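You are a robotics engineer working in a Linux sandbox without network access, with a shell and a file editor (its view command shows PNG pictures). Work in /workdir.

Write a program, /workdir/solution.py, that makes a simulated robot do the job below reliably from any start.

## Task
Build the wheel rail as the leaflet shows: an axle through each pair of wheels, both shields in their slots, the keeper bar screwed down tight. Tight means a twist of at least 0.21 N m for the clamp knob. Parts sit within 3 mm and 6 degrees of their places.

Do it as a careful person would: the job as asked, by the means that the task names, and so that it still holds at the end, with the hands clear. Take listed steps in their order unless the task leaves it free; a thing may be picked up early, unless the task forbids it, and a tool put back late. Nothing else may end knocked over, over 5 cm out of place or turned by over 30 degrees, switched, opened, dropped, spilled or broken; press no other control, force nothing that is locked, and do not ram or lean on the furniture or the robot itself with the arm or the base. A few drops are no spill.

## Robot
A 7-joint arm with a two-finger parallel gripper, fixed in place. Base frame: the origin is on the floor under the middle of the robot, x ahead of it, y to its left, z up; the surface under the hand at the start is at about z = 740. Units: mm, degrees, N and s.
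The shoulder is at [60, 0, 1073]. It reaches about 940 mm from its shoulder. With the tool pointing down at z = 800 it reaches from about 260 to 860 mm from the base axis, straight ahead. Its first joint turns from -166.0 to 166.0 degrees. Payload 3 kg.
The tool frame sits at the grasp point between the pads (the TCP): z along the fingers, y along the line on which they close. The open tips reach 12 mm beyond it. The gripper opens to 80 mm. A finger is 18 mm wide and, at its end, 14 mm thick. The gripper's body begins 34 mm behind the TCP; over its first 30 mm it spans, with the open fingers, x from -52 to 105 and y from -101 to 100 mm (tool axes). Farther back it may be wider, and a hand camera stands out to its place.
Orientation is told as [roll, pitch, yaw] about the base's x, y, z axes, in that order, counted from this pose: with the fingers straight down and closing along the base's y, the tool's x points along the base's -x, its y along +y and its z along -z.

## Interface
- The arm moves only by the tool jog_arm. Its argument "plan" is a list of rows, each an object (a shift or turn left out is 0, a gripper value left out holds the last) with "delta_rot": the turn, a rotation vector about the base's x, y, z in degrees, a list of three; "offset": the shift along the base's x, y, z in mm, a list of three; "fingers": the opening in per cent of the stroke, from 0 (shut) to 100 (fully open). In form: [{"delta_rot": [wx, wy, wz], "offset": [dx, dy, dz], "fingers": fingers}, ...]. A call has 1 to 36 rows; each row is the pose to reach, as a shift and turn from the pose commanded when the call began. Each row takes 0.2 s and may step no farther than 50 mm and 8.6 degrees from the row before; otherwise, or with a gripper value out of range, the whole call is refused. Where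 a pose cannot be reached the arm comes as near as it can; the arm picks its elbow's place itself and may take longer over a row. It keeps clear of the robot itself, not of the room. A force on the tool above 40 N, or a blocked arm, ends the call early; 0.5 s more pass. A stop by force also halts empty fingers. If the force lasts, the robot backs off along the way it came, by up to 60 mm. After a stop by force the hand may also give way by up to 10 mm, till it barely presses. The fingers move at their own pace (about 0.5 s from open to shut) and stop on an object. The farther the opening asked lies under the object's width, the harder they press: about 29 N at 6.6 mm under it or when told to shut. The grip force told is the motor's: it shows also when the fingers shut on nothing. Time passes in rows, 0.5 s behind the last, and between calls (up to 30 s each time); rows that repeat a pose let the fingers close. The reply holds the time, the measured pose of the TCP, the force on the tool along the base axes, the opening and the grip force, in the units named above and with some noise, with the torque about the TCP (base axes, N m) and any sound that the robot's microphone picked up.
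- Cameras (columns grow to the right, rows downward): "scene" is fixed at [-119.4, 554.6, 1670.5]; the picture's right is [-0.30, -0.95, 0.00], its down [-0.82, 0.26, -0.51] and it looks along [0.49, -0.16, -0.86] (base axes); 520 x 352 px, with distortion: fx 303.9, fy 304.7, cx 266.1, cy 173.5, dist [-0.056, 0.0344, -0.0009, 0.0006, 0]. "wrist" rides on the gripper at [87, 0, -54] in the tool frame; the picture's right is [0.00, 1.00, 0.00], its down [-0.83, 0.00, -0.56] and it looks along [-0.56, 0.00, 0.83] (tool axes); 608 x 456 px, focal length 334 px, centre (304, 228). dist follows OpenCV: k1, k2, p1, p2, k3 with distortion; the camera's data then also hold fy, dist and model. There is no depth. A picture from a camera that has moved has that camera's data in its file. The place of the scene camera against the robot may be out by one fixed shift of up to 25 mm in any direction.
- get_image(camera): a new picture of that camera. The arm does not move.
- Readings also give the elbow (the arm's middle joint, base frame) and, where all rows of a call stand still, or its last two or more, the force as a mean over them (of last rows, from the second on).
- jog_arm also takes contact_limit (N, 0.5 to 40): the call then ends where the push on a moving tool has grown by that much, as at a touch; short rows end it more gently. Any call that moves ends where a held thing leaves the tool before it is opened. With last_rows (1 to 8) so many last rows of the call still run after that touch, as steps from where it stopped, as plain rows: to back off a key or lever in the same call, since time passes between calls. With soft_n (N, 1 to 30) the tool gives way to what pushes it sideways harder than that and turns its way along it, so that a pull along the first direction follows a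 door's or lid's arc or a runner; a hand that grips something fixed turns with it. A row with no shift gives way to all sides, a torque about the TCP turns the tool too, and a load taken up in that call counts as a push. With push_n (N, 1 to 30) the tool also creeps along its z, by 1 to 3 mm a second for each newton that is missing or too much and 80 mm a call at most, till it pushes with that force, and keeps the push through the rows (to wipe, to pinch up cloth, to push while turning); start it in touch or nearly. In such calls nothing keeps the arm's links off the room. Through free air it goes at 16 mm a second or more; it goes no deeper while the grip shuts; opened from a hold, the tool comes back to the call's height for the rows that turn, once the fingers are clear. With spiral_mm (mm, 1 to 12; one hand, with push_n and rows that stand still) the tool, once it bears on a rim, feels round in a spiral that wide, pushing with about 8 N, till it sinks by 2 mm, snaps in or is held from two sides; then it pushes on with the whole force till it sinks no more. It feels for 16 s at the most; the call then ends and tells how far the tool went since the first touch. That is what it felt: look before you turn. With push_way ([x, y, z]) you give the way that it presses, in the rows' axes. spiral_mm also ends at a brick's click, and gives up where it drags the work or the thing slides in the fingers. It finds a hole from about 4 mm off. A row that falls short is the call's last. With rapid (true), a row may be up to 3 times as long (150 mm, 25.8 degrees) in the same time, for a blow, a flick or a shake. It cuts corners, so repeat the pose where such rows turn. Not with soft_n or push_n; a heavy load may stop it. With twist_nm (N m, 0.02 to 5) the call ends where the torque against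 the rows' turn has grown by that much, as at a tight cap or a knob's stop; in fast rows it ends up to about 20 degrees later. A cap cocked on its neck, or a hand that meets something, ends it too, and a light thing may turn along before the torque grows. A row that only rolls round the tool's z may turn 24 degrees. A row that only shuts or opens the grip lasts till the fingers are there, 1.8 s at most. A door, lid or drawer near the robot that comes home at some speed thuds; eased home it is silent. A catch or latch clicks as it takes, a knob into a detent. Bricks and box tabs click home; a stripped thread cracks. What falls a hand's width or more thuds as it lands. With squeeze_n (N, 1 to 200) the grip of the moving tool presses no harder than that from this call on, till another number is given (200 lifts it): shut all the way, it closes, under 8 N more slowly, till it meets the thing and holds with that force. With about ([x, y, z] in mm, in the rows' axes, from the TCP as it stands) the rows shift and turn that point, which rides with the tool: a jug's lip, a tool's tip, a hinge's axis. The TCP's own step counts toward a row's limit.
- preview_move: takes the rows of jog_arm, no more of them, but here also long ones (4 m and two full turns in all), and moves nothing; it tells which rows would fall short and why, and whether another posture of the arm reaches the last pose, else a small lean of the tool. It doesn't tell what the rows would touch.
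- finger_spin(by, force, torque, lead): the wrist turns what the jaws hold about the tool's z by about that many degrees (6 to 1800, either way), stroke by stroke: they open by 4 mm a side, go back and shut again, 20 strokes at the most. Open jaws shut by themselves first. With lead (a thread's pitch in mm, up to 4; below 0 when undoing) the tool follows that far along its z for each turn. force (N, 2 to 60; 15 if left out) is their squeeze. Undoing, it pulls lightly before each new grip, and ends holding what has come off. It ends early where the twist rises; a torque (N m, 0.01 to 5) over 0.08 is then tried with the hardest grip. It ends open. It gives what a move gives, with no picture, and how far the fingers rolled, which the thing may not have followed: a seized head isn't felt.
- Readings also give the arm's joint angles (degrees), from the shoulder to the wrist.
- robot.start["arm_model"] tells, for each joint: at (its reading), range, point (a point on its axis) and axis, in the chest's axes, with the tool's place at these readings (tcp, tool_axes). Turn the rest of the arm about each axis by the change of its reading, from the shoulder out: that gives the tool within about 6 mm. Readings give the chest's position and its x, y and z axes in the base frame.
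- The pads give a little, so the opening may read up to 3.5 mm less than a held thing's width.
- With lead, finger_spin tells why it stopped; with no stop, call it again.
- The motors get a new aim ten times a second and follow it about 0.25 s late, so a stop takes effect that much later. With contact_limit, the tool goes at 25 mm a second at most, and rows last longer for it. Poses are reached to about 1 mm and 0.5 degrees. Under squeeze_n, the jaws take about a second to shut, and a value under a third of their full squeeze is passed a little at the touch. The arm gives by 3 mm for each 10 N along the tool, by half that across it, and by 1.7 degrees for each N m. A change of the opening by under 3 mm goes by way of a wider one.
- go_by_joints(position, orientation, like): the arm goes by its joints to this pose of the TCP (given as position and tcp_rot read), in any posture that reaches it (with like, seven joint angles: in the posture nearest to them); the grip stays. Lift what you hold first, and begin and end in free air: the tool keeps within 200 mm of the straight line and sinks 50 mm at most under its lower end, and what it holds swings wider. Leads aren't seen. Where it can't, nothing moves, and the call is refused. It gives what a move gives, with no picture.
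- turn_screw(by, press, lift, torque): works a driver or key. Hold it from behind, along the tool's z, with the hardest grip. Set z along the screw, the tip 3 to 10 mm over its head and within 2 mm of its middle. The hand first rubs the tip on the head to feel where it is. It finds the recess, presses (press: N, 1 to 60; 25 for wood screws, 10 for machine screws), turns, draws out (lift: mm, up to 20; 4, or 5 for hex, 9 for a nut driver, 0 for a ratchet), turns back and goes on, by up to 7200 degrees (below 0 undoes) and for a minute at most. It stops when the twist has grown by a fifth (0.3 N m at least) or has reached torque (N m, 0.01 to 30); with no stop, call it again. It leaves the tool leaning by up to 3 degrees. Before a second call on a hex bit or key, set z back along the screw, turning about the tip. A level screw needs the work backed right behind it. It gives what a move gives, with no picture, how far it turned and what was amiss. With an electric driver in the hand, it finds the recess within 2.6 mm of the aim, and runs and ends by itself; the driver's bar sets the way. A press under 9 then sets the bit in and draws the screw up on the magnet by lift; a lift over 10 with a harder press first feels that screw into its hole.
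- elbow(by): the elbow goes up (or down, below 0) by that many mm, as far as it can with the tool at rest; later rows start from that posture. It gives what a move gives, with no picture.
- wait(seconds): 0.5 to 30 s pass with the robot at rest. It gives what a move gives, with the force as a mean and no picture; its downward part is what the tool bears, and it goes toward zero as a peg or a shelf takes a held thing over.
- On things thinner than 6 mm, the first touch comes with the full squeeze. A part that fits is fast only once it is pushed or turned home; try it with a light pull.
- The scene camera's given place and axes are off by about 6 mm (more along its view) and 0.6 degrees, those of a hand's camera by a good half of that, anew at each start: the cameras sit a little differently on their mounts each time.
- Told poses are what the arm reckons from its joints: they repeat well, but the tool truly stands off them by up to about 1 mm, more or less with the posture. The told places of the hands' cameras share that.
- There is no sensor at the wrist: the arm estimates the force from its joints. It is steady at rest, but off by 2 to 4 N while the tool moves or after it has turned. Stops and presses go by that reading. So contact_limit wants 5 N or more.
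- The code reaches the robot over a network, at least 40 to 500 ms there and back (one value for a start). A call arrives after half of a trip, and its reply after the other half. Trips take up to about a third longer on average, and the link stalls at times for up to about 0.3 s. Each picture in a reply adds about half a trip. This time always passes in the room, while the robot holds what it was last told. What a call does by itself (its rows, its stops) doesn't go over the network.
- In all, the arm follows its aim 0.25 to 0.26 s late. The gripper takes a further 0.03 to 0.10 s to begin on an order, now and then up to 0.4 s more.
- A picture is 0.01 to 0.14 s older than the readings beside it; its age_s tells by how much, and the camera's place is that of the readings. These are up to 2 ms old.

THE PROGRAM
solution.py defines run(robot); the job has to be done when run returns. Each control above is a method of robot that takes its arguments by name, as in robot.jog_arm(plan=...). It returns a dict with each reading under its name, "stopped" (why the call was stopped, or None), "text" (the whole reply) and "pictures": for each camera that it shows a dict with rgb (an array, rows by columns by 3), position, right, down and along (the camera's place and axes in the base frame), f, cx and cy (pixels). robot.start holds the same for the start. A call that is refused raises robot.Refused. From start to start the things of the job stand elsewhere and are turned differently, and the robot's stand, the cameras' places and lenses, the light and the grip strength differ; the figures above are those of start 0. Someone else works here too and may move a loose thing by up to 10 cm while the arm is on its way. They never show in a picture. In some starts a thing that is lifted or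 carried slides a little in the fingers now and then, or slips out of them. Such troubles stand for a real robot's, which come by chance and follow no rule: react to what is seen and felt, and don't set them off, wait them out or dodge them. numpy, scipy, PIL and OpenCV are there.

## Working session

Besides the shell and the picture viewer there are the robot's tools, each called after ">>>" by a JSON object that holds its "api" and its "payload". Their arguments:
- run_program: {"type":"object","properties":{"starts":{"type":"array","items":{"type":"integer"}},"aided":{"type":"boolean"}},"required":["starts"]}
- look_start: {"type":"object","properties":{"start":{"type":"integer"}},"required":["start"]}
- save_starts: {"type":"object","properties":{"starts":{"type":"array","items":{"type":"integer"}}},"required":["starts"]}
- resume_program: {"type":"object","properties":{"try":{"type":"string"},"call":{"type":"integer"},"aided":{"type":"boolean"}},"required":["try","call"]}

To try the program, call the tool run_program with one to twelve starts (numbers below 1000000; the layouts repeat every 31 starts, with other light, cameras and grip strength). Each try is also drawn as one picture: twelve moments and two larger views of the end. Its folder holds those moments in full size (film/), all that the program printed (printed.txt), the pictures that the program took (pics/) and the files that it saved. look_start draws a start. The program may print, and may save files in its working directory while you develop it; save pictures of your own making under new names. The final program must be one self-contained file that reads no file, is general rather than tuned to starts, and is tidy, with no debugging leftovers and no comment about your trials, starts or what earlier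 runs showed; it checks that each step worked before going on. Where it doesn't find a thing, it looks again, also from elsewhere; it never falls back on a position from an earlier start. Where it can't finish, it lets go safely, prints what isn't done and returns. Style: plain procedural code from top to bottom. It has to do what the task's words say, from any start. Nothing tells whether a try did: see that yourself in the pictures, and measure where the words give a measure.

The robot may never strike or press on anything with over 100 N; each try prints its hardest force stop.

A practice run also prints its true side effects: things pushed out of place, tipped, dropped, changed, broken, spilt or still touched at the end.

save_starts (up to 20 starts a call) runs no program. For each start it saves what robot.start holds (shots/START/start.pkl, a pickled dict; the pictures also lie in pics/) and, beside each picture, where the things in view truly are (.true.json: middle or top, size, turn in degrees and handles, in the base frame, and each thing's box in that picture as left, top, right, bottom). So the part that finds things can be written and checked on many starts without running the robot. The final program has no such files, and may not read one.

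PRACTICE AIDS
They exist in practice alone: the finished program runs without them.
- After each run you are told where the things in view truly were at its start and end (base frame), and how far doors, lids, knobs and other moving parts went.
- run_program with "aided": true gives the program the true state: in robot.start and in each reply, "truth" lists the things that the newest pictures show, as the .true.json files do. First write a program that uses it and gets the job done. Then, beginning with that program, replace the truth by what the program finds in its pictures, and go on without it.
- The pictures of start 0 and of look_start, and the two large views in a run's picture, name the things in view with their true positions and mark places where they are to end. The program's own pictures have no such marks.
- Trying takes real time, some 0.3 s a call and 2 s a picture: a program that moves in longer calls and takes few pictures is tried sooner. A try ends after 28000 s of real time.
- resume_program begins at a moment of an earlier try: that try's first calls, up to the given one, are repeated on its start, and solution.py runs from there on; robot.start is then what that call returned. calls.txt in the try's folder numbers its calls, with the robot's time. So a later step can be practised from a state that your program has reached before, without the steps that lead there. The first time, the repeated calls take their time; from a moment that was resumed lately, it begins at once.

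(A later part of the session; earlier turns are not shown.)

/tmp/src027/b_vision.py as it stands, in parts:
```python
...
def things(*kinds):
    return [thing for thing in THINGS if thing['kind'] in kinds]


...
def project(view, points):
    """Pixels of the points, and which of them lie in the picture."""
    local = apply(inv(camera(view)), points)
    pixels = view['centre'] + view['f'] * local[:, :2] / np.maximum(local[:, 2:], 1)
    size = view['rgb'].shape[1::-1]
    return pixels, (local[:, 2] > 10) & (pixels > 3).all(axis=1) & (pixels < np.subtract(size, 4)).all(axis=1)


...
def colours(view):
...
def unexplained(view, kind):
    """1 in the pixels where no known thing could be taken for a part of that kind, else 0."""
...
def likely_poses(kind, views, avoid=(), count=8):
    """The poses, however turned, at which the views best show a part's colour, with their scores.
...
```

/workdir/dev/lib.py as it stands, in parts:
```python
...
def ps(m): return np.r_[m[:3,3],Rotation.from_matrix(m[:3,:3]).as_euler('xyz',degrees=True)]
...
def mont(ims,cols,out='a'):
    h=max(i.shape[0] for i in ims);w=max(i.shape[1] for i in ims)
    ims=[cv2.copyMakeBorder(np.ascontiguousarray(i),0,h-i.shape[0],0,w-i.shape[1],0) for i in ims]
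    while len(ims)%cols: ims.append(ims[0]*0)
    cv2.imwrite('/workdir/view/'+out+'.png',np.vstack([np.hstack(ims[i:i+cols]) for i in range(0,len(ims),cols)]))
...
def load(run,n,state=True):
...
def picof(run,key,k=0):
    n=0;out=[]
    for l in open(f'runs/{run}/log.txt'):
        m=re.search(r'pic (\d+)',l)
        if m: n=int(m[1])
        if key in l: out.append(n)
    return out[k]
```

```bash
cd /workdir && sed -n 300,600p src/e_work.py; cat src/z_dev.py; cat dev/inject.py; cat dev/build.py; cat dev/rec.sh; cat dev/ev.sh
```

```text
        move(moved(STATE['aim'], -UP * 1.2))
        feel(moved(STATE['aim'], shift), 20)


# ---------------------------------------------------------------- wheels, shields and keeper

def leave_in_frame(part, room=5):
    part['placed'] = True
    let_go(part, the('frame'), room)


def put_wheel(wheel, seat):
    if not lower_into(bring_over(wheel, the('frame'), seat @ pose(z=1.5)), 33, 24):
        raise Trouble('the wheel does not go into its cradle')
    leave_in_frame(wheel)


def put_shield(shield, seat):
    """The ribs stop the fingers, so the shield slides the last bit by itself."""
    goal = bring_over(shield, the('frame'), seat @ pose(z=8.5))
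    if not lower_into(goal, feel_for_rim(goal, 19.9), 17, (1.8, 1.2, 2, 3)):
        raise Trouble('the shield does not go into its slots')
    leave_in_frame(shield)


def put_keeper(keeper, seat):
    """The wheels stop the fingers, so the keeper slides the last bit by itself."""
    if not lower_into(bring_over(keeper, the('frame'), seat @ pose(z=8)), 7.3, 4, (1.5, 1.2, 2, 3)):
        raise Trouble('the keeper does not go over the studs')
    leave_in_frame(keeper, 3.5)


def check_seated(part, seat):
    """Looks whether the part sits in its seat; if not, it is to be taken again."""
    kind = part['kind']
    if kind == 'wheel' and norm((STATE['aim'] - where(part))[:2, 3]) < 10:
        move(raised(STATE['aim']))
        view = snap()
    else:
        view = look_down_on(the('frame'), 275)
    part['pose'] = seat
    measure(the('frame'), [view], level(5, 2))
    measure(part, [view], level(4, 2, 4) if kind == 'wheel' else (2, 2, 4, 0.5, 1, 0.5))
    if not sits_in(part, where(the('frame')) @ seat, PLAY[kind]):
        lose(part)
        raise Trouble(f'the {kind} is not in its seat')
    part['pose'] = seat


# ---------------------------------------------------------------- axles

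NUDGES = ((0, 0), (0, -1), (1.2, 0), (-1.2, 0), (0, 1), (2.4, -0.5), (-2.4, -0.5), (0, -2), (0, 2))
RIB_STOP = 50


def plan_axle(axle, seat):
    """Where the axle starts, in the frame's axes: from either side, its tail lifted if need be."""
    frame = where(the('frame'))
    for lift, home in product((0, 3, 5), ways_round(seat)):
        start = home @ pose(x=34, pitch=-lift) @ pose(x=46)
        place = best_way_round(axle, frame @ start, 0)
        if place is not None and all_clear([(SHAPES['axle'], place)], things('frame', 'wheel', 'axle'), 1):
            return inv(frame) @ place, lift
    raise Trouble('there is no room beside the frame to push the axle in')


def axle_home(axle, seat):
    """The axle's seat, with its x towards the side that the axle comes from."""
    return max(ways_round(where(the('frame')) @ seat), key=lambda home: (inv(home) @ where(axle))[0, 3])


def slide_axle(axle, home, lift=0):
    """Slides the held axle in till the fingers are at the rib, shifting it a little where it catches.
    Returns whether it went in."""
    start = STATE['aim']
    flat = moved(start, 0, home[:3, 1] * lift)
    on_axle = apply(flat, axle['pose'][:3, 3] * [0, 1, 1])
    end = moved(flat, apply(home, (RIB_STOP, 0, 0)) - on_axle)
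    for aside, up in NUDGES:
        nudge = home[:3, 1] * aside + UP * up
        if lift:
            feel(moved(start, nudge - home[:3, 0] * 12), 12)
        feel(moved(end, nudge), 12)
        short = (TOOL['pose'] - end)[:3, 3] @ home[:3, 0]
        log('axle in', aside, up, short)  #DEV
        if short < 3:
            return True
        move(start if lift else moved(end, home[:3, 0] * (short + 5)), 5)
    return False


def put_axle(axle, seat):
    gripped, (start, lift) = axle['pose'], plan_axle(axle, seat)
    goal = bring_over(axle, the('frame'), start, 0)
    if not sits_in(axle, TOOL['pose'] @ gripped, 2):
        raise Trouble('the axle has slid in the fingers')
    move(moved(goal, UP * 13))
    feel(goal)
    if not slide_axle(axle, axle_home(axle, seat), lift):
        move(goal, 5)
        raise Trouble('the axle does not go into the first wheel')
    leave_in_frame(axle, 8)


def push_axle_home(axle, seat):
    """Takes the axle by its tail to lead it through the second wheel, then pushes on its end."""
    home = axle_home(axle, seat)
    facing = min(ways_round(home), key=lambda way: abs(tool_numbers(way @ DOWN)[3] - tool_numbers(STATE['aim'])[3]))

    def at(distance, up=0):
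        return moved(facing @ DOWN, home[:3, 0] * distance + UP * up)

    def out(place):
        return (inv(home) @ place)[0, 3]

    tail = out(where(axle)) + 46
    approach(at(max(tail - 14, RIB_STOP)), 15)
    if tail > 70:
        set_fingers(0)
        if abs(STATE['opening'] - axle['width']) > 2:
            lose(axle)
            raise Trouble("the fingers did not get the axle's tail")
        axle['on'], axle['pose'] = TOOL, inv(at(tail - 14)) @ home @ pose(x=tail - 46)
        if not slide_axle(axle, home):
            axle['placed'] = False
            move(at(113), 5)
            raise Trouble('the axle does not go into the second wheel')
        let_go(axle, the('frame'), 8)
    move(at(out(where(axle)) + 60))
    set_fingers(0)
    feel(at(54.8, 2), 15)
    short = out(TOOL['pose']) - 54.8
    log('axle home', short)  #DEV
    set_place(axle, home @ pose(x=short), the('frame'))
    move(at(59 + short, 2))
    if short > 1.5:
        raise Trouble('the axle does not go home')


# ---------------------------------------------------------------- knobs

THREAD_PITCH = 1.0
THREAD_LENGTH = 6.1


def put_knob(knob, seat):
    goal = bring_over(knob, the('frame'), seat @ pose(z=THREAD_LENGTH, yaw=30), 120)
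    if not lower_into(moved(goal, -UP * THREAD_LENGTH), 5.2 + THREAD_LENGTH, 2.7):
        raise Trouble('the knob does not go onto its stud')
    place = STATE['aim'] @ knob['pose']
    stroke = [holding(knob, place @ pose(yaw=-angle)) for angle in np.linspace(7.5, 60, 8)]
    knob['strokes'] = 0
    if all(hand_fits(moved(tool, UP * 4), knob['width']) for tool in stroke):
        follow(stroke)
        knob['strokes'] = 1
    log('first stroke', knob['strokes'])  #DEV
    leave_in_frame(knob, 12)


def tighten_knob(knob, seat):
    """Turns the knob home in sixths of a turn, as wider strokes would meet the keeper's leg.
    It is tight when it stands against the full grip, so that its lobes force the jaws apart."""
    tools = [place @ DOWN for place in ways_round(where(the('frame')) @ seat @ pose(z=KNOB_GRIP_Z, yaw=30))]
    start = min(tools, key=lambda tool: abs(tool_numbers(tool)[3] - 120))

    def at(*angles):
        gap = max(0, THREAD_LENGTH - THREAD_PITCH * knob['strokes'] / 6)
        return [moved(start, UP * gap, -UP * angle) for angle in angles]

    new_grip, openings = (60, 60, 40, 20, 0, 0, 0), [None] + [37] * 5 + [0]
    approach(at(60)[0], 37)
    if 'FAST' in globals(): return  #DEV
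    while knob['strokes'] + 3 <= 6 * (THREAD_LENGTH - 0.8) / THREAD_PITCH:
        knob['strokes'] += 3
        follow(3 * at(*new_grip, 20, 40, 60), 3 * (openings + [0] * 3))
        log('spun', knob['strokes'], STATE['opening'])  #DEV
        if abs(STATE['opening'] - knob['width']) > 1.2:
            break
    tight = False
    while not tight and knob['strokes'] < 70 and STATE['opening'] > 20:
        knob['strokes'] += 1
        follow(at(*new_grip), openings)
        for angle in (20, 40, 60):
            before = STATE['opening']
            follow(at(angle - 13, angle - 6, angle))
            log('turned', knob['strokes'], angle, STATE['opening'], STATE['reply']['torque'][2])  #DEV
            tight = STATE['opening'] > max(before + 0.4, knob['width'] + 1.2)
            if tight:
                break
    let_go(knob, the('frame'), 12)
    log('released', STATE['reply']['torque'][2])  #DEV
    knob['pose'] = seat
    view = look_down_on(knob, 200)
    measure(the('frame'), [view], level(5, 2))
    measure(knob, [view], level(1.5, 12, 7))
    if not tight:
        knob.update({'strokes': 40, 'placed': (knob['pose'] - seat)[2, 3] < THREAD_LENGTH - 1})
        raise Trouble('the knob does not get tight')


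# ---------------------------------------------------------------- the job

STEPS = ([('wheel', pose(x, y, 43.3), put_wheel, check_seated) for x in STATIONS for y in (19.8, -19.8)]
         + [('axle', pose(x, 0, 44.4, yaw=-90), put_axle, push_axle_home) for x in STATIONS]
         + [('shield', pose(0, y, 35), put_shield, check_seated) for y in (50.55, -50.55)]
         + [('keeper', pose(z=28.7), put_keeper, check_seated)]
         + [('knob', pose(x, 0, 33.2), put_knob, tighten_knob) for x in both(STUD_X)])


def do_step(robot, kind, seat, put, finish):
    """Builds one part in, going on after any trouble from the state that it left. Returns whether it is in."""
    frame, rack = the('frame'), the(RACKS[kind][0])
    parts = 2 * sorted((thing for thing in things(kind) if not thing['placed']),
                       key=lambda thing: (not known(thing), distance_out(where(thing))))
    for attempt in range(12):
        part = parts[0]
        try:
            find([frame, rack])
            if held() and (kind in ('axle', 'shield') or attempt % 2 == 0):
                set_down(part)
            views = seek(part, [where(frame) @ seat]) if part['lost'] or part['fallen'] else []
            if views and sits_in(part, where(frame) @ seat, PLAY[kind]):
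                set_place(part, where(part), frame)
                part.update({'placed': True, 'fallen': False})
            if part['fallen'] and not best_grip(part, where(part)):
                drag_free(part)
                continue
            if not part['placed']:
                if not held() and not take(part, views):
                    set_down(part)
                    continue
                put(part, seat)
            finish(part, seat)
            return True
        except (Trouble, robot.Refused) as trouble:
            print(f'Trouble: {trouble}.')
            log('TROUBLE', trouble, TOOL['pose'], STATE['opening']); snap()  #DEV
            if isinstance(trouble, Blocked) and not held() and not part['placed']:
                parts.remove(part)
            if not parts or STATE['mishaps'] > 5:
                break
    return False


def clear_hand(robot):
    """Sets down what the hand may hold, and lifts it clear of the work."""
    for part in held():
        try:
            set_down(part)
        except (Trouble, robot.Refused):
            set_place(part, where(part), None)
            feel(moved(STATE['aim'], UP * (STATE['bench'] - STATE['aim'][2, 3])))
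            set_fingers(part['width'] + 10)
    move(raised(STATE['aim'], 960))


def run(robot):
    done = 0
    try:
        if 'RESUME' in globals(): done = resume(robot)  #DEV
        begin(robot)
        find_everything()
        while done < len(STEPS) and do_step(robot, *STEPS[done]):
            done += 1
            log('==== DONE', done, STEPS[done - 1][0])  #DEV
        clear_hand(robot)
    except (Trouble, robot.Refused) as trouble:
        print(f'Trouble: {trouble}.')
    missing = [step[0] for step in STEPS[done:]]
    print('Not built in: ' + ', '.join(missing) if missing else 'The wheel rail is built.')

import pickle as _pk, time as _tm
_N = [0]
def _f(a):
    if isinstance(a, np.ndarray):
        if a.shape == (4, 4): a = np.r_[a[:3, 3], Rotation.from_matrix(a[:3, :3]).as_euler('xyz', degrees=True)]
        return '[' + ' '.join('%.2f' % x if abs(x) < 10 else '%.1f' % x for x in a) + ']'
    return '%.2f' % a if isinstance(a, (float, np.floating)) else str(a)
def log(*a):
    s = '%.0f ' % STATE['reply']['clock'] + ' '.join(map(_f, a))
    open('log.txt', 'a').write(s + '\n')
def trace(n, options, miss, miss_turn):
    r = STATE['reply']
    extra = [l for l in r['text'].split('\n') if l.split(':')[0] not in ('clock','position','tcp_rot','ft_force','torque','opening','grip_force','joint angles','elbow','chest position','chest axes',"joints allow a turn about the tool's z of") and 'mean f' not in l]
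    log('    .', n, options or '', TOOL['pose'][:3, 3], miss, miss_turn, r['ft_force'], r['torque'][2], r['opening'], r['grip_force'], [int(q) for q in r['joint angles']], extra or '')
def keep(tool):
    _N[0] += 1
    log('  pic', _N[0])
    _pk.dump({'tool': tool, 'opening': STATE['opening'], 'state': {k: v for k, v in STATE.items() if k not in ('robot', 'reply', 'views')}, 'things': THINGS, 'TOOL': TOOL}, open('v%03d.pkl' % _N[0], 'wb'))
def resume(robot):
    import base64
    d = _pk.loads(base64.b64decode(RESUME))
    STATE.update(d['state']); THINGS[:] = d['things']; STATE['robot'] = robot
    for t in THINGS:
        if t['on'] and t['on']['id'] == -1: t['on'] = TOOL
    if isinstance(STATE.get('bare spots'),list): STATE['bare spots']=np.array([[*p[:2,3],r] for r,p in STATE['bare spots']])
    note(robot.jog_arm(plan=[{}]))
    for t in THINGS: t.setdefault('placed', t.get('done', False)); t.setdefault('least share', 0.3)
    globals().update(begin=lambda r: 0, find_everything=lambda: 0)
    return globals().get('DONE', sum(t['placed'] for t in THINGS))

FAST = 1
_real_step = do_step
class _Dropper:
    def __init__(s, robot): s.r = robot; s.armed = None
    def __getattr__(s, n): return getattr(s.r, n)
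    def jog_arm(s, plan, **o):
        if s.armed is not None and held() and len(plan) > 5 and not o:
            k = min(s.armed, len(plan) - 3); s.armed = None; w = held()[0]['width']
            rows = [dict(r, fingers=0 if i <= k else (w + 6) / .8) for i, r in enumerate(plan[:k + 3])]
            s.r.jog_arm(plan=rows); s.r.wait(seconds=0.5)
            rep = s.r.jog_arm(plan=[{'fingers': 0}] * 2)
            log('INJECTED', k)
            return dict(rep, stopped='left the tool')
        return s.r.jog_arm(plan=plan, **o)
def run(robot):
    robot = _Dropper(robot)
    if 'RESUME' in globals(): resume(robot)
    begin(robot); find_everything()
    rng = np.random.default_rng(int(STATE['reply']['position'][0] * 10) + SEED)
    for i in WHICH:
        robot.armed = int(rng.choice(ROWS)) if i in DROP else None
        ok = do_step(robot, *STEPS[i])
        log('==== DONE' if ok else '==== FAILED', i, STEPS[i][0])
        if not ok: print('FAILED', i); clear_hand(robot)
    clear_hand(robot)
import glob,sys,re
final='final' in sys.argv
s=''.join(open(f).read() for f in sorted(glob.glob('/workdir/src/*.py')) if not(final and 'z_dev' in f))
if final: s=''.join(l for l in s.splitlines(True) if '#DEV' not in l)
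for a in sys.argv[1:]:
    if a.endswith('.py'): s+=open(a).read()
open('/workdir/solution.py','w').write(s);compile(s,'s','exec');print(len(s.splitlines()))
for r in runs/$1_*; do echo $r; grep "INJ\|sought\|TROUBLE\|====\|gripped\|dragging" $r/log.txt | awk '{ if ($2=="INJECTED") {printf "\n  %s I%s:", $1,$3; on=1} else if (!on) next; else if ($2=="sought") printf " %s(%s z%s r%s p%s)", $3, substr($4,1,1), $7, $8, $9; else if ($2=="TROUBLE") { if ($6!="slipped" || seen) printf " !%s-%s-%s-%s", $4,$5,$6,$7; seen=1 } else if ($2=="gripped") printf " g%s%s", $4, substr($NF,1,1); else if ($2=="dragging") printf " DRAG"; else {printf " %s", $3; on=0; seen=0}}' | cut -c1-${2:-330}; echo; done
grep "sought\|TROUBLE\|gripped\|====\|INJ\|leant" $1/log.txt | cut -c1-${2:-120}
```

```bash
cd /workdir && cat dev/lib.py | head -60; grep -n "fallen axle\|TROUBLE\|INJ\|pic" runs/030_start7/log.txt | awk '/INJ/{n++} n>=1' | cut -c1-130 | head -60
```

```text
import pickle,time,glob,sys
t0=time.time()
for f in sorted(glob.glob('/workdir/src/[a-y]_*.py')): exec(compile(open(f).read(),f,'exec'))
np.set_printoptions(precision=2,suppress=True,linewidth=170)
def old(path,corr=True):
    d=pickle.load(open(path,'rb'));p=d['pic']
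    N=np.eye(4);a=np.radians(34.2);N[:3,:3]=np.array([[0,1,0],[-np.cos(a),0,-np.sin(a)],[-np.sin(a),0,np.cos(a)]]).T;N[:3,3]=86.6,0,-53.6
    T=np.eye(4);T[:3,:3]=Rotation.from_matrix(np.array([p['right'],p['down'],p['along']]).T).as_matrix()@N[:3,:3].T;T[:3,3]=d['p']
    STATE.setdefault('mount',N@moved(np.eye(4),[-1.66,2.92,-.46],[.34,.1,-.09]) if corr else N);STATE.setdefault('finger margin',1 if corr else 5)
    v=make_view(p,T,d['opening']);v['truth']=d['truth'];return v
def ps(m): return np.r_[m[:3,3],Rotation.from_matrix(m[:3,:3]).as_euler('xyz',degrees=True)]
def draw(view,things=None,sc=2,crop=None,fingers=False):
    im=cv2.resize((255*(view['rgb'][:,:,::-1]/255)**.75).astype('B'),None,fx=sc,fy=sc,interpolation=cv2.INTER_CUBIC)
    px=[visible_edges(t,view)[1] for t in (THINGS if things is None else things)]
    if fingers:
        for s,p in view['fingers']:
            P=apply(p,s['edges'][:,0]);px.append(project(view,P[~hidden(P,camera(view)[:3,3],view['fingers'])])[0])
    for x,y in np.vstack(px+[np.zeros((0,2))]): cv2.circle(im,(int((x+.5)*sc),int((y+.5)*sc)),int(sc>=2),(255,0,255),-1)
    im=im[::-1,::-1]
    if crop: im=im[int(crop[1]*sc):int(crop[3]*sc),int(crop[0]*sc):int(crop[2]*sc)]
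    return im
def mont(ims,cols,out='a'):
    h=max(i.shape[0] for i in ims);w=max(i.shape[1] for i in ims)
    ims=[cv2.copyMakeBorder(np.ascontiguousarray(i),0,h-i.shape[0],0,w-i.shape[1],0) for i in ims]
    while len(ims)%cols: ims.append(ims[0]*0)
    cv2.imwrite('/workdir/view/'+out+'.png',np.vstack([np.hstack(ims[i:i+cols]) for i in range(0,len(ims),cols)]))
def tune(kind,build,par,pairs,steps=(1,.4,.15),spread=None,axes=None):
    """pairs: (thing, views). coordinate search on sizes"""
    def score(p,w):
        SHAPES[kind]=make_shape(build(**p),step=1.2);s=[]
        for t,vs in pairs:
            for u,_ in pairs: u['lost']=u.get('solo') and u is not t
            for v in vs:
                P,q,n=visible_edges(t,v)
                if len(P): g=edge_profiles(v,q,n,3);k=np.exp(-.5*(np.arange(-6,7)/2/w)**2);s.append(np.sqrt(g+3)@k/k.sum())
        return np.concatenate(s).mean()
    for st,w in zip(steps,(1.2,.6,.3)):
        for rep in range(2):
            score(par,w)
            if spread:
                for t,vs in pairs:
                    for u,_ in pairs: u['lost']=u.get('solo') and u is not t
                    t['share']=fit(t,vs,spread)
            b=score(par,w)
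            for k in par:
                for d in (st,-st):
                    n=0
                    while n<5 and (s:=score({**par,k:par[k]+d},w))>b: b=s;par[k]+=d;n+=1
                    if n: break
    score(par,w);print(kind,{k:round(v,2) for k,v in par.items()})
    for t,_ in pairs: print('  ',ps(t['pose']),round(t.get('share',0),2))
import json,os
def load(run,n,state=True):
    run=glob.glob(f'/workdir/runs/{run}')[0]
    d=pickle.load(open(f'{run}/v{n:03d}.pkl','rb'))
    fs=sorted(glob.glob(run+'/pics/*_wrist.png'));fs=fs[1:]
    v=make_view({'rgb':cv2.imread(fs[n-1])[:,:,::-1],'f':333.8,'cx':304,'cy':228},d['tool'],d['opening'])
    if state:
        STATE.clear();STATE.update(d['state']);THINGS[:]=d['things'];TOOL['pose']=d['TOOL']['pose']
        if isinstance(STATE.get('bare spots'),list): STATE['bare spots']=np.array([[*p[:2,3],r] for r,p in STATE['bare spots']])
404:370 INJECTED 4
406:376 TROUBLE the axle has slipped out of the fingers [607.4 350.6 882.0 179.8 0.20 -153.8] 0.00
407:376   pic 52
409:379   pic 53
411:382   pic 54
413:384   pic 55
416:384 fallen axle 0.60 0.92 89 False [590.0 327.3 737.0 -0.00 -3.94 7.35]
417:384 fallen axle 0.62 0.74 76 False [595.0 324.0 747.7 -0.00 9.46 7.81]
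418:384 fallen axle 0.59 0.83 76 False [592.6 322.0 752.7 0.00 20.1 11.0]
419:384 fallen axle 0.54 0.75 91 False [589.4 323.4 748.5 0.00 -4.38 -172.6]
420:384 fallen axle 0.42 0.83 101 False [582.1 324.8 740.9 0.00 -13.1 4.55]
421:384 fallen axle 0.59 0.78 85 False [591.1 323.5 748.3 0.00 -7.33 -172.6]
422:384 fallen axle 0.61 0.78 74 True [592.7 322.0 753.4 0.00 -18.3 -169.2]
423:384 fallen axle 0.57 0.87 75 False [592.1 322.1 752.8 0.00 21.6 11.9]
424:384 fallen axle 0.62 0.96 93 False [590.0 325.8 741.5 0.00 -5.57 6.72]
425:384 fallen axle 0.61 0.92 91 False [590.0 325.8 741.4 -0.00 -5.66 6.73]
426:384 fallen axle 0.77 0.00 12 True [423.0 472.6 782.5 0.00 0.55 -136.2]
427:384 fallen axle 0.35 0.12 54 False [732.6 243.3 763.7 0.00 -1.76 18.3]
428:384 fallen axle 0.33 0.31 52 True [743.2 200.7 763.4 -0.00 -0.48 19.6]
429:384 fallen axle 0.34 0.17 57 True [714.5 283.6 765.0 0.00 0.04 18.3]
430:384 fallen axle 0.25 0.09 92 False [617.5 362.1 881.8 0.00 -5.25 33.3]
433:390   pic 56
441:398 TROUBLE the fingers did not get the axle [592.7 321.9 760.7 -162.3 -17.8 -169.2] 21.00
442:398   pic 57
444:402   pic 58
446:405   pic 59
448:408   pic 60
451:408 fallen axle 0.71 0.96 46 True [591.2 314.4 745.0 -0.00 -0.16 19.8]
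452:408 fallen axle 0.74 0.96 44 True [591.1 314.4 745.2 0.00 -0.58 19.8]
453:408 fallen axle 0.69 0.96 45 True [591.3 314.4 745.2 0.00 -0.37 19.8]
454:408 fallen axle 0.72 0.96 43 True [591.3 314.5 745.1 0.00 0.37 19.8]
455:408 fallen axle 0.73 0.96 45 True [591.2 314.4 745.1 0.00 0.04 -160.2]
456:408 fallen axle 0.54 0.79 44 True [599.2 316.9 744.5 0.00 0.69 19.7]
457:408 fallen axle 0.52 0.83 43 True [600.0 317.3 744.7 -0.00 -2.38 20.5]
458:408 fallen axle 0.49 0.92 51 True [593.0 314.8 745.4 0.00 3.11 19.5]
459:408 fallen axle 0.75 0.96 45 True [591.3 314.4 745.0 -0.00 0.02 19.8]
460:408 fallen axle 0.74 0.96 45 True [591.3 314.4 745.0 0.00 0.00 19.8]
461:408 fallen axle 0.48 0.75 0 True [421.8 477.6 785.6 0.00 -0.20 -135.4]
462:408 fallen axle 0.28 0.11 54 True [741.2 244.5 765.7 0.00 -0.60 17.9]
463:408 fallen axle 0.25 0.17 59 True [748.2 200.2 763.4 0.00 0.02 19.4]
464:408 fallen axle 0.28 0.21 60 True [717.7 283.5 765.4 0.00 -0.35 19.9]
465:408 fallen axle 0.46 0.77 69 False [592.9 316.3 747.7 -0.00 -13.1 -165.0]
474:431   pic 61
476:434   pic 62
478:436   pic 63
481:436 fallen axle 0.73 0.21 71 True [595.6 318.3 745.9 0.00 0.97 19.0]
482:436 fallen axle 0.56 0.38 65 False [601.7 322.7 740.4 0.00 8.41 23.1]
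483:436 fallen axle 0.64 0.33 69 True [601.4 320.8 747.3 -0.00 5.39 17.0]
484:436 fallen axle 0.56 0.38 73 True [601.5 320.9 747.5 -0.00 3.19 17.2]
485:436 fallen axle 0.51 0.25 67 True [585.0 315.2 743.8 0.00 4.59 20.6]
486:436 fallen axle 0.60 0.25 71 True [600.6 320.4 746.7 0.00 7.83 16.9]
487:436 fallen axle 0.53 0.29 79 False [601.0 320.6 745.0 -0.00 -8.13 17.0]
488:436 fallen axle 0.42 0.25 63 True [623.9 328.1 745.4 0.00 0.09 -164.8]
489:436 fallen axle 0.50 0.38 67 True [606.4 322.8 744.2 0.00 -2.65 16.5]
490:436 fallen axle 0.65 0.25 66 True [605.7 322.4 744.0 0.00 -3.81 17.5]
491:436 fallen axle 0.44 0.50 0 True [427.8 483.3 785.9 0.00 -0.23 -135.7]
492:436 fallen axle 0.26 0.17 50 True [741.2 245.3 765.3 0.00 -1.12 20.4]
493:436 fallen axle 0.27 0.04 55 True [754.9 204.2 764.2 0.00 -0.45 19.7]
494:436 fallen axle 0.28 0.08 66 True [718.8 284.8 765.9 0.00 -1.06 19.8]
495:436 fallen axle 0.33 0.00 53 False [597.1 310.3 747.3 -0.00 -0.15 18.9]
```

```bash
cd /workdir && sed -n 60,100p dev/lib.py; cat > /tmp/v.py <<'E'
exec(open('dev/lib.py').read())
ims=[]
for n in (53,54,55,61,62,63):
    v=load('030_start7',n)
    c=project(v,np.array([[595,320,744.]]))[0][0].astype(int)
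    x0,y0=np.clip(c[0]-90,0,608-180),np.clip(c[1]-90,0,456-180)
    ims.append(cv2.resize(v['rgb'][y0:y0+180,x0:x0+180,::-1].astype('B'),None,fx=2,fy=2,interpolation=cv2.INTER_CUBIC))
mont(ims,3)
E
python /tmp/v.py
```

```text
        if isinstance(STATE.get('bare spots'),list): STATE['bare spots']=np.array([[*p[:2,3],r] for r,p in STATE['bare spots']])
        for t in THINGS:
            if t['on'] and t['on']['id']==-1: t['on']=TOOL
    return v
def log(*a): print(*[ps(x) if getattr(x,'shape',0)==(4,4) else round(x,2) if isinstance(x,float) else x for x in a])
def full(run,n):
    vs=[load(run,m) for m in range(1,6)];v=load(run,n)
    if 'bench length' not in STATE: map_bench(vs)
    for t in THINGS: t.setdefault('fallen',False);t.setdefault('placed',False)
    return v
import re
def picof(run,key,k=0):
    n=0;out=[]
    for l in open(f'runs/{run}/log.txt'):
        m=re.search(r'pic (\d+)',l)
        if m: n=int(m[1])
        if key in l: out.append(n)
    return out[k]
```

View /workdir/view/a.png

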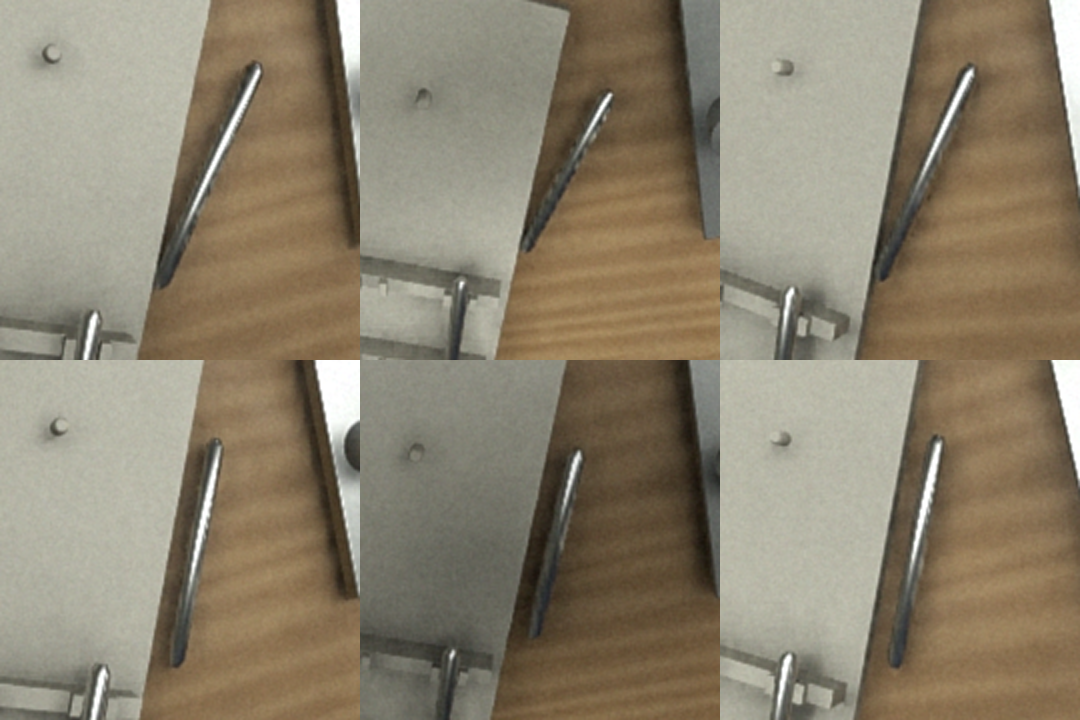

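```bash
cd /workdir && cat > /tmp/v.py <<'E'
exec(open('dev/lib.py').read())
ims=[]
vs=[load('030_start7',n) for n in (61,62,63)]
part=[t for t in things('axle') if t['lost']][0]
for s,p in likely_poses('axle',vs): print(round(s,2),ps(p))
for v in vs:
    c=project(v,np.array([[595,320,744.]]))[0][0].astype(int)
    x0,y0=np.clip(c[0]-90,0,608-180),np.clip(c[1]-90,0,456-180)
    im=v['rgb'].copy(); im[...,1]+=80*colours(v)['shiny']; im[...,2]+=100*(1-unexplained(v,'axle'))
    ims.append(cv2.resize(im.clip(0,255)[y0:y0+180,x0:x0+180,::-1].astype('B'),None,fx=2,fy=2,interpolation=cv2.INTER_CUBIC))
mont(ims,3)
E
python /tmp/v.py; sed -n 466,480p runs/030_start7/log.txt | cut -c1-150; grep -n "sought\|TROUBLE\|====\|drag" runs/030_start7/log.txt | sed -n 9,40p | cut -c1-140
```

```text
0.75 [595.64 326.72 742.69 -79.78   3.61  19.11]
0.7 [ 603.68  329.34  742.92  -28.99   -5.18 -160.6 ]
0.67 [ 596.77  325.88  748.63 -106.88   13.98   21.27]
0.67 [586.48 323.67 744.29  85.88   8.1   18.59]
0.65 [595.73 325.23 748.44 146.77 -11.3   14.56]
0.62 [610.18 331.66 741.66  -1.38   3.72  17.93]
0.62 [591.32 321.92 753.69 161.34  21.45  22.81]
0.62 [588.33 322.58 749.99 145.42  14.98  20.96]
408 sought axle True [591.3 314.4 745.0 -0.00 0.02 19.8]
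408 dragging [591.3 314.4 762.0 180.0 0.00 -160.2] [11.8 43.4 -0.01]
419     . 11  [591.7 314.2 787.4] [0.40 -0.21 0.40] [-0.09 -0.03 0.28] [2.1, -0.1, -3.0] 0.00 0.00 30.50 [41, 37, -10, 110, 11, 32, 2] 
421     . 6 {'contact_limit': 9} [591.6 314.1 765.0] [0.30 -0.31 -0.00] [-0.09 -0.03 0.28] [-2.9, 0.3, 0.2] -0.10 0.00 30.20 [40, 40, -9, 109, 12, 30,
423     . 9 {'contact_limit': 7} [591.1 314.1 759.9] [-0.20 -0.31 11.9] [-0.13 0.06 0.28] [-0.4, 0.0, 1.6] 0.13 0.00 31.00 [40, 41, -9, 109, 12, 30, 2
424     . 2  [591.1 314.1 759.9] [0.00 0.00 1.20] [0.03 -0.09 0.00] [-0.4, -0.4, 3.3] 0.12 0.00 30.70 [40, 41, -9, 109, 12, 30, 2] 
427     . 12 {'contact_limit': 20} [603.0 358.2 758.3] [0.10 0.68 -0.75] [-0.01 0.03 0.00] [0.3, -0.4, -1.4] -0.03 0.00 30.50 [42, 45, -9, 101, 11, 34
431     . 12  [672.8 286.3 904.7] [0.11 0.39 -0.54] [-0.07 0.16 -0.51] [0.8, -0.8, -1.1] 0.08 80.00 0.00 [22, 56, -3, 53, 16, 99, -16] 
431   pic 61
434     . 8  [568.3 295.1 950.8] [0.22 0.46 -0.57] [-0.05 0.09 -0.22] [0.9, 1.0, -1.1] 0.07 80.00 0.10 [40, 15, -11, 117, 4, 47, -3] 
434   pic 62
436     . 8  [611.0 390.9 908.1] [0.55 -0.19 -0.69] [0.22 0.06 -0.25] [0.9, -1.3, 1.3] -0.12 80.00 0.00 [45, 56, -11, 55, -5, 98, 11] 
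436   pic 63
436 measure frame 0.77 1.00 [-0.06 0.02 -0.00 -0.00 0.00 -0.01]
436 measure axle board 0.87 0.93 [-0.68 0.25 0.00 -0.00 -0.00 -0.14]
250:208 ==== DONE 4 wheel
274:232 ==== DONE 5 wheel
298:256 ==== DONE 6 wheel
322:282 ==== DONE 7 wheel
356:320 ==== DONE 8 axle
390:358 ==== DONE 9 axle
406:376 TROUBLE the axle has slipped out of the fingers [607.4 350.6 882.0 179.8 0.20 -153.8] 0.00
431:384 sought axle True [592.7 322.0 753.4 0.00 -18.3 -169.2]
441:398 TROUBLE the fingers did not get the axle [592.7 321.9 760.7 -162.3 -17.8 -169.2] 21.00
466:408 sought axle True [591.3 314.4 745.0 -0.00 0.02 19.8]
467:408 dragging [591.3 314.4 762.0 180.0 0.00 -160.2] [11.8 43.4 -0.01]
540:463 sought axle True [965.4 307.1 773.5 0.00 -39.8 -175.7]
541:463 TROUBLE the hand cannot get at the axle [718.4 336.4 964.3 -159.4 14.1 -153.5] 80.00
576:502 ==== DONE 10 axle
625:565 TROUBLE the axle is nowhere to be seen [-44.3 417.2 1100.3 171.6 -19.6 -74.6] 80.00
675:640 TROUBLE the axle is nowhere to be seen [-44.9 417.1 1100.0 171.7 -20.1 -74.6] 80.00
677:640 ==== FAILED 11 axle
696:676 TROUBLE the shield has slipped out of the fingers [270.9 412.8 882.5 180.0 0.00 -49.8] 0.00
742:700 sought shield True [221.4 360.6 784.3 0.16 -0.08 -51.9]
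774:746 ==== DONE 12 shield
792:767 TROUBLE the shield has slipped out of the fingers [360.8 458.6 881.7 -179.8 -0.30 -45.1] 0.00
817:776 sought shield True [315.5 432.1 763.4 4.80 0.07 -48.2]
854:843 TROUBLE the shield does not go into its slots [360.4 459.2 808.5 179.8 -0.10 -45.1] 3.20
930:940 ==== DONE 13 shield
944:962 TROUBLE the keeper has slipped out of the fingers [337.2 454.6 881.6 179.9 -0.30 -48.4] 0.00
968:971 sought keeper True [334.0 451.9 751.8 95.9 -0.15 -47.2]
1008:1013 sought keeper True [725.6 231.3 769.9 -89.2 0.08 18.8]
1022:1036 TROUBLE there is no place to set the keeper down [715.9 263.0 796.6 -142.6 -0.20 -161.0] 22.40
1024:1036 TROUBLE the hand has no room to put the keeper in [715.9 263.0 796.6 -142.6 -0.20 -161.0] 22.40
1026:1036 TROUBLE there is no place to set the keeper down [715.9 263.0 796.6 -142.6 -0.20 -161.0] 22.40
1028:1036 TROUBLE the hand has no room to put the keeper in [715.9 263.0 796.6 -142.6 -0.20 -161.0] 22.40
1030:1036 TROUBLE there is no place to set the keeper down [715.9 263.0 796.6 -142.6 -0.20 -161.0] 22.40
```

View /workdir/view/a.png

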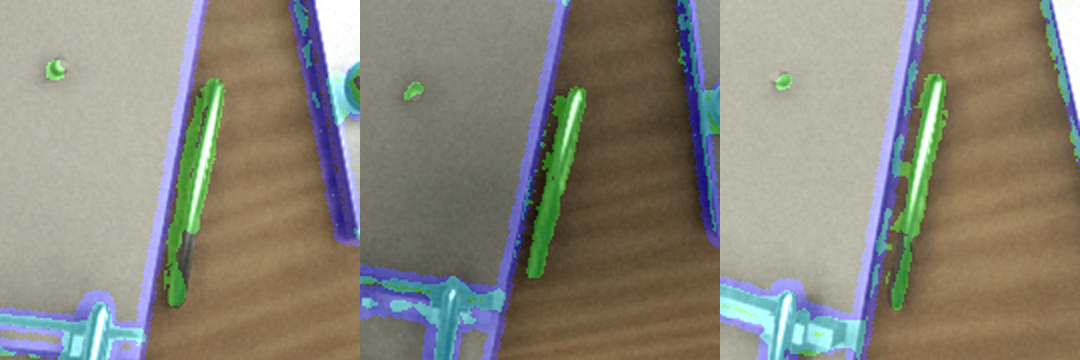

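```bash
cd /workdir && cat dev/t_seek.py; for s in 1 2; do grep -n "fallen shield\|TROUBLE\|INJ\|pic" runs/030_start$s/log.txt | awk '/shield has slipped/{n++} n>=1' | cut -c1-110 > /tmp/o$s; done; grep -n "nowhere" /tmp/o1 | head -2; grep -n "slipped" /tmp/o1 /tmp/o2
```

```text
exec(open('dev/lib.py').read())
import re
cases=[]
for run in sorted(glob.glob('runs/02[2-9]_*')+glob.glob('runs/0[3-9]*')):
    if not os.path.exists(run+'/log.txt'): continue
    pics=[]
    for l in open(run+'/log.txt'):
        m=re.search(r'pic (\d+)',l)
        if m: pics.append(int(m[1]))
        m=re.search(r'sought (\w+) True \[(.*)\]',l)
        if m and m[1] in sys.argv[1:]:
            v=list(map(float,m[2].split()))
            if not cases or norm(np.subtract(cases[-1][3][:3],v[:3]))>25: cases.append((run[5:],pics[-3:],m[1],v))
if 'axle' in sys.argv: cases.append(('023_start11',[59,60,61],'axle',[447,437,763,0,0,0]))
def go():
  for run,ns,kind,v in cases:
    vs=[load(run,n) for n in ns]; full(run,ns[-1])
    part=min([t for t in things(kind) if not t['placed']],key=lambda t:(not t['lost'] and not t['fallen'],norm(where(t)[:3,3]-v[:3])));lose(part);part['on']=None;part['pose']=OUT_OF_SIGHT
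    r=likely_poses(kind,vs)
    global log
    log=lambda *a:0
    ok=locate_fallen(part,vs,[]); print(ok and int(norm(where(part)[:3,3]-v[:3])),end=' ')
    print(run,ns[-1],kind,sum(project(w,[v[:3]])[1][0] for w in vs),[ (round(float(s),2),int(norm(p[:3,3]-v[:3]))) for s,p in r[:4]])
if __name__=='__main__' and 'go' in sys.argv: go()
159:794:628 TROUBLE the shield is nowhere to be seen [345.8 447.8 922.9 -159.6 -14.2 -135.0] 79.90
330:1061:841 TROUBLE the shield is nowhere to be seen [349.2 447.0 922.7 -159.5 -14.0 -135.5] 79.90
/tmp/o1:1:572:464 TROUBLE the shield has slipped out of the fingers [405.4 431.6 882.3 180.0 0.20 -44.7] 0.00
/tmp/o1:502:1309:1036 TROUBLE the keeper has slipped out of the fingers [452.5 480.7 882.1 180.0 0.20 -43.5] 0.00
/tmp/o2:1:569:459 TROUBLE the shield has slipped out of the fingers [523.3 429.1 882.3 179.9 0.20 -40.2] 0.00
/tmp/o2:499:1312:1004 TROUBLE the keeper has slipped out of the fingers [524.5 415.4 882.0 180.0 0.20 -39.6] 0.00
```

```bash
cd /workdir && sed -n 2,19p /tmp/o1;  sed -n 2,19p /tmp/o2; cat > /tmp/v.py <<'E'
exec(open('dev/lib.py').read())
ims=[]
for run in ('030_start1','030_start2'):
  n0=picof(run,'shield has slipped')
  for n in (n0+2,n0+3,n0+4):
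    v=load(run,n)
    ims.append(cv2.resize(v['rgb'][:,:,::-1].astype('B'),None,fx=.75,fy=.75,interpolation=cv2.INTER_AREA))
mont(ims,3)
E
python /tmp/v.py
```

```text
573:464   pic 72
575:468   pic 73
577:470   pic 74
579:472   pic 75
581:472 fallen shield 0.42 0.92 304 True [376.2 396.5 751.8 -68.9 -0.19 -44.8]
582:472 fallen shield 0.42 0.91 309 True [375.1 397.6 752.2 68.7 0.40 135.2]
583:472 fallen shield 0.21 0.91 351 True [375.0 387.9 762.2 -36.8 0.26 -44.9]
584:472 fallen shield 0.32 0.83 318 True [355.4 417.1 753.2 67.2 0.67 135.2]
585:472 fallen shield 0.12 0.77 361 True [390.8 391.5 758.7 -38.9 -0.37 -44.0]
586:472 fallen shield 0.18 0.80 372 True [367.4 414.0 757.7 36.3 0.23 135.1]
587:472 fallen shield 0.11 0.77 369 True [391.5 391.0 759.7 -38.2 0.02 -44.0]
588:472 fallen shield 0.22 0.92 359 True [376.0 391.2 759.3 -47.8 0.11 -44.9]
589:472 fallen shield 0.13 0.91 300 True [381.7 389.6 763.1 -0.69 0.12 -45.0]
590:472 fallen shield 0.13 0.82 287 True [361.6 406.6 763.0 -3.66 -0.05 135.0]
591:472 fallen shield 0.50 0.00 203 False [488.8 514.1 779.4 -12.3 -1.95 -44.2]
592:472 fallen shield 0.00 0.00 0 True [275.2 284.6 768.5 -0.00 -0.00 -46.1]
593:472 fallen shield 0.33 0.14 420 False [406.2 433.3 863.1 -9.58 2.53 135.9]
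595:481   pic 76
570:459   pic 70
572:463   pic 71
574:465   pic 72
576:468   pic 73
579:468 fallen shield 0.29 0.81 308 True [443.0 378.4 761.4 26.1 0.36 140.3]
580:468 fallen shield 0.27 0.88 332 True [439.2 384.7 762.4 -28.2 0.17 140.4]
581:468 fallen shield 0.19 0.79 324 True [444.1 383.3 762.9 16.8 1.02 140.2]
582:468 fallen shield 0.20 0.84 321 False [431.9 375.6 759.2 -6.65 0.10 140.5]
583:468 fallen shield 0.27 0.78 342 False [465.6 358.8 760.3 -28.9 -1.38 -39.8]
584:468 fallen shield 0.20 0.92 327 False [455.0 374.6 758.8 -23.7 0.31 140.4]
585:468 fallen shield 0.20 0.72 371 True [491.4 347.0 761.5 -9.40 -0.59 -39.4]
586:468 fallen shield 0.31 0.80 320 False [440.7 383.3 760.1 20.0 0.55 140.3]
587:468 fallen shield 0.21 0.83 310 False [429.9 376.8 761.6 -3.11 -1.47 139.8]
588:468 fallen shield 0.17 0.76 318 True [435.2 395.0 763.2 7.03 -0.01 140.1]
589:468 fallen shield 0.46 0.00 233 False [556.0 455.8 769.9 -2.88 1.02 -39.5]
590:468 fallen shield 0.00 0.00 0 True [328.6 270.1 768.2 -0.00 -0.00 -42.0]
591:468 fallen shield 0.40 0.00 444 False [524.9 425.7 857.2 -4.21 0.09 140.1]
593:477   pic 74
```

View /workdir/view/a.png

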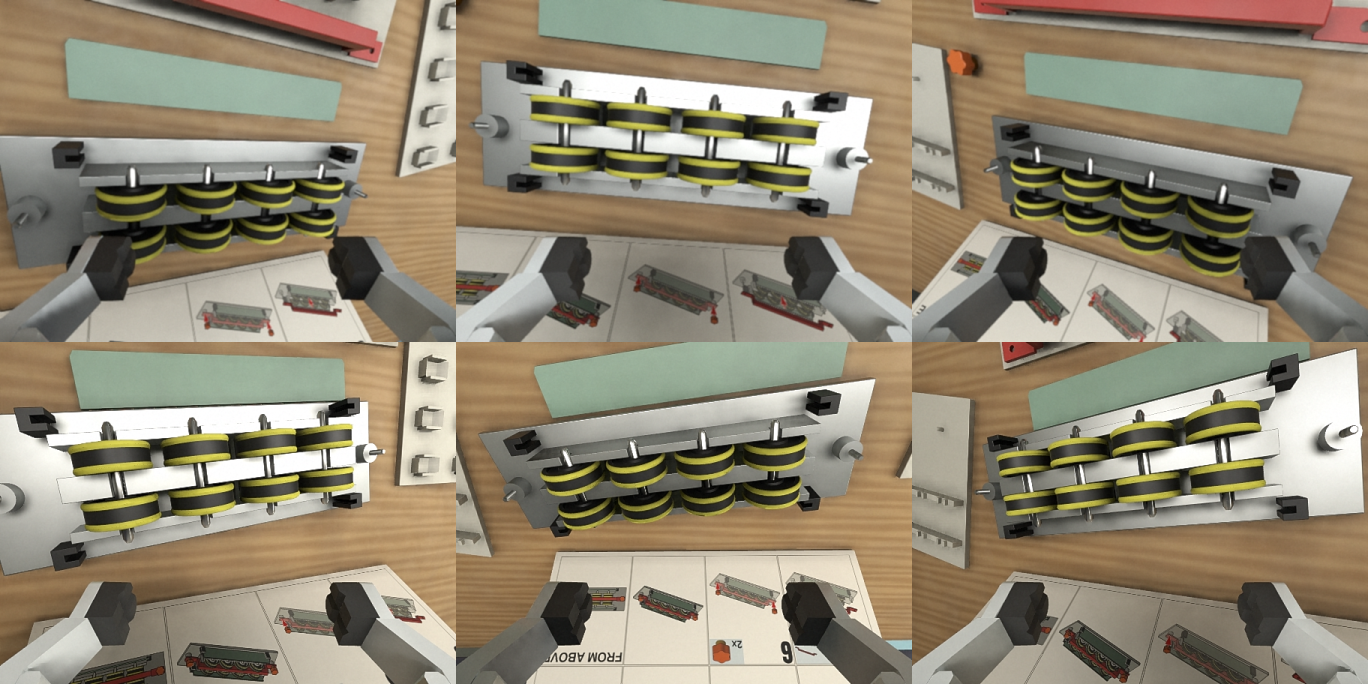

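```bash
cd /workdir && ls runs/030_start8 | grep -v "^v" ; nproc; for s in 8 12 15; do echo == $s; grep -n "sought\|TROUBLE\|drag\|pic" runs/030_start$s/log.txt | awk '/pic/{p=$NF;next}{print p, $0}' | cut -c1-120 | head -22; done
```

```text
calls.txt
film
film.png
log.txt
pics
printed.txt
solution.py
2
== 8
41 338:287 TROUBLE the axle has slipped out of the fingers [533.5 372.9 882.0 179.7 0.10 -140.9] 0.00
45 364:295 sought axle True [580.5 351.4 748.8 0.00 -5.56 32.3]
46 373:314 TROUBLE the fingers met something on the way to the axle [577.9 362.5 782.5 171.6 1.30 -88.7] 79.90
56 443:347 sought axle True [577.9 349.9 749.0 -0.00 -5.59 32.3]
57 452:366 TROUBLE the fingers met something on the way to the axle [589.0 344.7 775.2 -179.0 -1.50 -32.0] 79.90
61 477:377 sought axle True [582.2 352.3 748.6 0.00 -8.82 -144.8]
61 478:377 dragging [582.2 352.3 771.9 180.0 0.00 125.2] [42.5 14.7 0.01]
84 633:490 sought axle True [581.3 346.1 742.7 -0.00 -1.88 29.5]
84 634:490 dragging [564.7 328.6 761.1 180.0 0.00 -60.5] [95.3 64.4 0.01]
90 684:537 sought axle True [655.2 396.7 743.1 -0.00 -0.18 30.7]
98 756:605 TROUBLE the axle has slipped out of the fingers [622.8 402.4 881.8 -179.9 0.10 -142.9] 0.00
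120 852:686 sought axle True [660.3 346.4 766.0 -0.00 0.20 -139.7]
128 926:757 TROUBLE the shield has slipped out of the fingers [463.7 505.8 882.0 -179.9 0.10 -54.5] 0.00
135 969:778 sought shield True [415.5 466.7 781.2 31.1 8.47 128.9]
137 983:807 TROUBLE the fingers did not get the shield [490.4 389.0 800.6 -175.3 -8.60 -52.3] 51.80
141 1008:816 sought shield True [416.1 467.2 782.2 23.3 8.80 130.2]
143 1022:842 TROUBLE the fingers did not get the shield [465.0 425.2 798.9 -158.9 -8.50 -49.8] 59.60
147 1047:851 sought shield True [422.5 471.3 774.5 0.34 0.11 123.6]
147 1048:851 dragging [422.5 471.3 810.8 180.0 0.00 3.57] [-42.7 -14.2 -0.01]
150 1077:879 sought shield True [392.6 458.7 772.4 -0.12 3.95 137.4]
153 1112:938 TROUBLE the shield does not go into its slots [493.0 530.7 829.6 180.0 0.10 -56.6] 3.30
158 1166:1010 TROUBLE the shield does not go into its slots [492.4 531.0 829.6 -179.8 0.00 -56.3] 3.30
== 12
10 71:45 TROUBLE the wheel has slipped out of the fingers [307.2 584.9 881.7 179.6 0.00 -31.4] 0.00
17 113:64 sought wheel False [211.3 559.9 777.9 -0.00 0.00 -20.9]
49 389:311 TROUBLE the axle has slipped out of the fingers [735.1 314.4 882.1 -180.0 0.00 -135.4] 0.00
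56 435:327 sought axle True [830.5 358.9 742.6 0.00 -2.48 -132.9]
56 436:327 TROUBLE the hand cannot get at the axle [695.7 389.3 965.2 -159.5 14.0 -149.8] 80.10
77 541:421 TROUBLE the axle is nowhere to be seen [-67.1 648.2 957.3 -179.9 0.20 -78.9] 80.10
95 613:498 TROUBLE the axle is nowhere to be seen [-63.9 720.8 981.1 -179.9 15.0 -80.4] 80.10
98 634:532 TROUBLE the shield has slipped out of the fingers [470.7 411.2 882.0 -179.9 0.20 -47.1] 0.00
102 658:540 sought shield True [444.5 376.0 751.1 -73.4 -0.70 -46.2]
102 659:540 dragging [444.5 376.0 774.2 180.0 0.00 133.8] [-75.1 87.1 -0.02]
105 686:564 sought shield True [444.4 376.9 745.4 86.7 -1.30 -46.2]
111 731:605 sought shield True [745.5 211.8 767.3 -90.0 0.01 46.9]
113 743:622 TROUBLE a move fell short (out of reach) [737.5 222.5 785.8 -140.8 0.50 -133.0] 7.80
114 746:624 TROUBLE a move fell short (out of reach) [740.9 220.3 795.5 -139.2 0.60 -132.9] 14.00
115 749:628 TROUBLE a move fell short (out of reach) [722.4 142.5 894.8 158.1 -24.6 -153.3] 80.10
123 807:675 sought shield True [746.0 214.1 766.5 89.0 -0.17 -134.1]
125 819:692 TROUBLE a move fell short (out of reach) [737.5 224.5 785.1 -141.5 0.50 -133.8] 8.30
126 823:698 TROUBLE a move fell short (out of reach) [726.5 142.3 905.7 157.0 -24.7 -153.2] 79.80
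129 840:717 TROUBLE the keeper has slipped out of the fingers [543.3 506.5 881.9 -179.8 -0.20 -49.3] 0.00
136 881:738 sought keeper True [473.5 456.7 739.0 -0.41 -0.08 132.1]
== 15
41 336:304 TROUBLE the axle has slipped out of the fingers [639.7 401.9 882.1 -180.0 -0.20 -125.8] 0.00
63 429:391 TROUBLE the axle is nowhere to be seen [29.0 428.9 1100.2 172.0 -19.9 -84.6] 80.00
76 536:484 sought axle True [688.2 360.9 742.7 0.00 -2.71 -127.1]
77 541:492 TROUBLE the hand cannot get at the axle [688.8 361.9 882.1 179.9 -2.60 -126.9] 79.60
81 567:502 sought axle True [688.1 359.9 743.6 0.00 -0.10 -123.2]
82 572:508 TROUBLE the hand cannot get at the axle [688.0 359.3 882.6 -179.7 -0.20 -123.3] 79.60
85 593:532 TROUBLE the shield has slipped out of the fingers [416.8 453.4 882.1 179.9 -0.10 -40.5] 0.00
92 636:553 sought shield True [373.4 399.2 767.4 22.7 0.03 -43.8]
94 650:580 TROUBLE the fingers did not get the shield [363.9 389.3 792.8 -157.6 0.20 -43.7] 17.30
98 674:589 sought shield True [373.3 399.0 768.2 21.0 -0.03 -43.7]
100 688:614 TROUBLE the fingers did not get the shield [366.5 391.2 789.4 -154.2 0.00 -43.7] 17.10
104 712:623 sought shield True [374.7 400.4 767.5 21.1 -0.28 -43.7]
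106 726:648 TROUBLE the fingers did not get the shield [367.8 392.3 788.3 -154.1 0.10 -43.7] 17.50
110 750:657 sought shield True [375.5 401.2 767.3 -21.2 0.15 136.2]
112 764:681 TROUBLE the fingers did not get the shield [369.4 394.1 792.0 -158.6 0.30 -43.9] 17.70
116 788:691 sought shield True [377.5 402.0 768.3 20.5 0.37 -43.8]
118 802:715 TROUBLE the fingers did not get the shield [370.6 394.3 788.6 -154.5 0.00 -43.8] 17.30
122 826:724 sought shield True [378.8 403.5 767.9 21.2 -0.20 -43.8]
124 840:749 TROUBLE the fingers did not get the shield [372.5 396.2 792.3 -158.4 0.00 -43.8] 17.60
128 864:758 sought shield True [381.1 405.9 767.5 20.9 0.08 -43.8]
130 878:784 TROUBLE the fingers did not get the shield [372.0 397.6 793.0 -159.7 0.40 -43.7] 17.40
134 902:793 sought shield True [381.9 406.4 767.9 20.7 0.04 -43.8]
```

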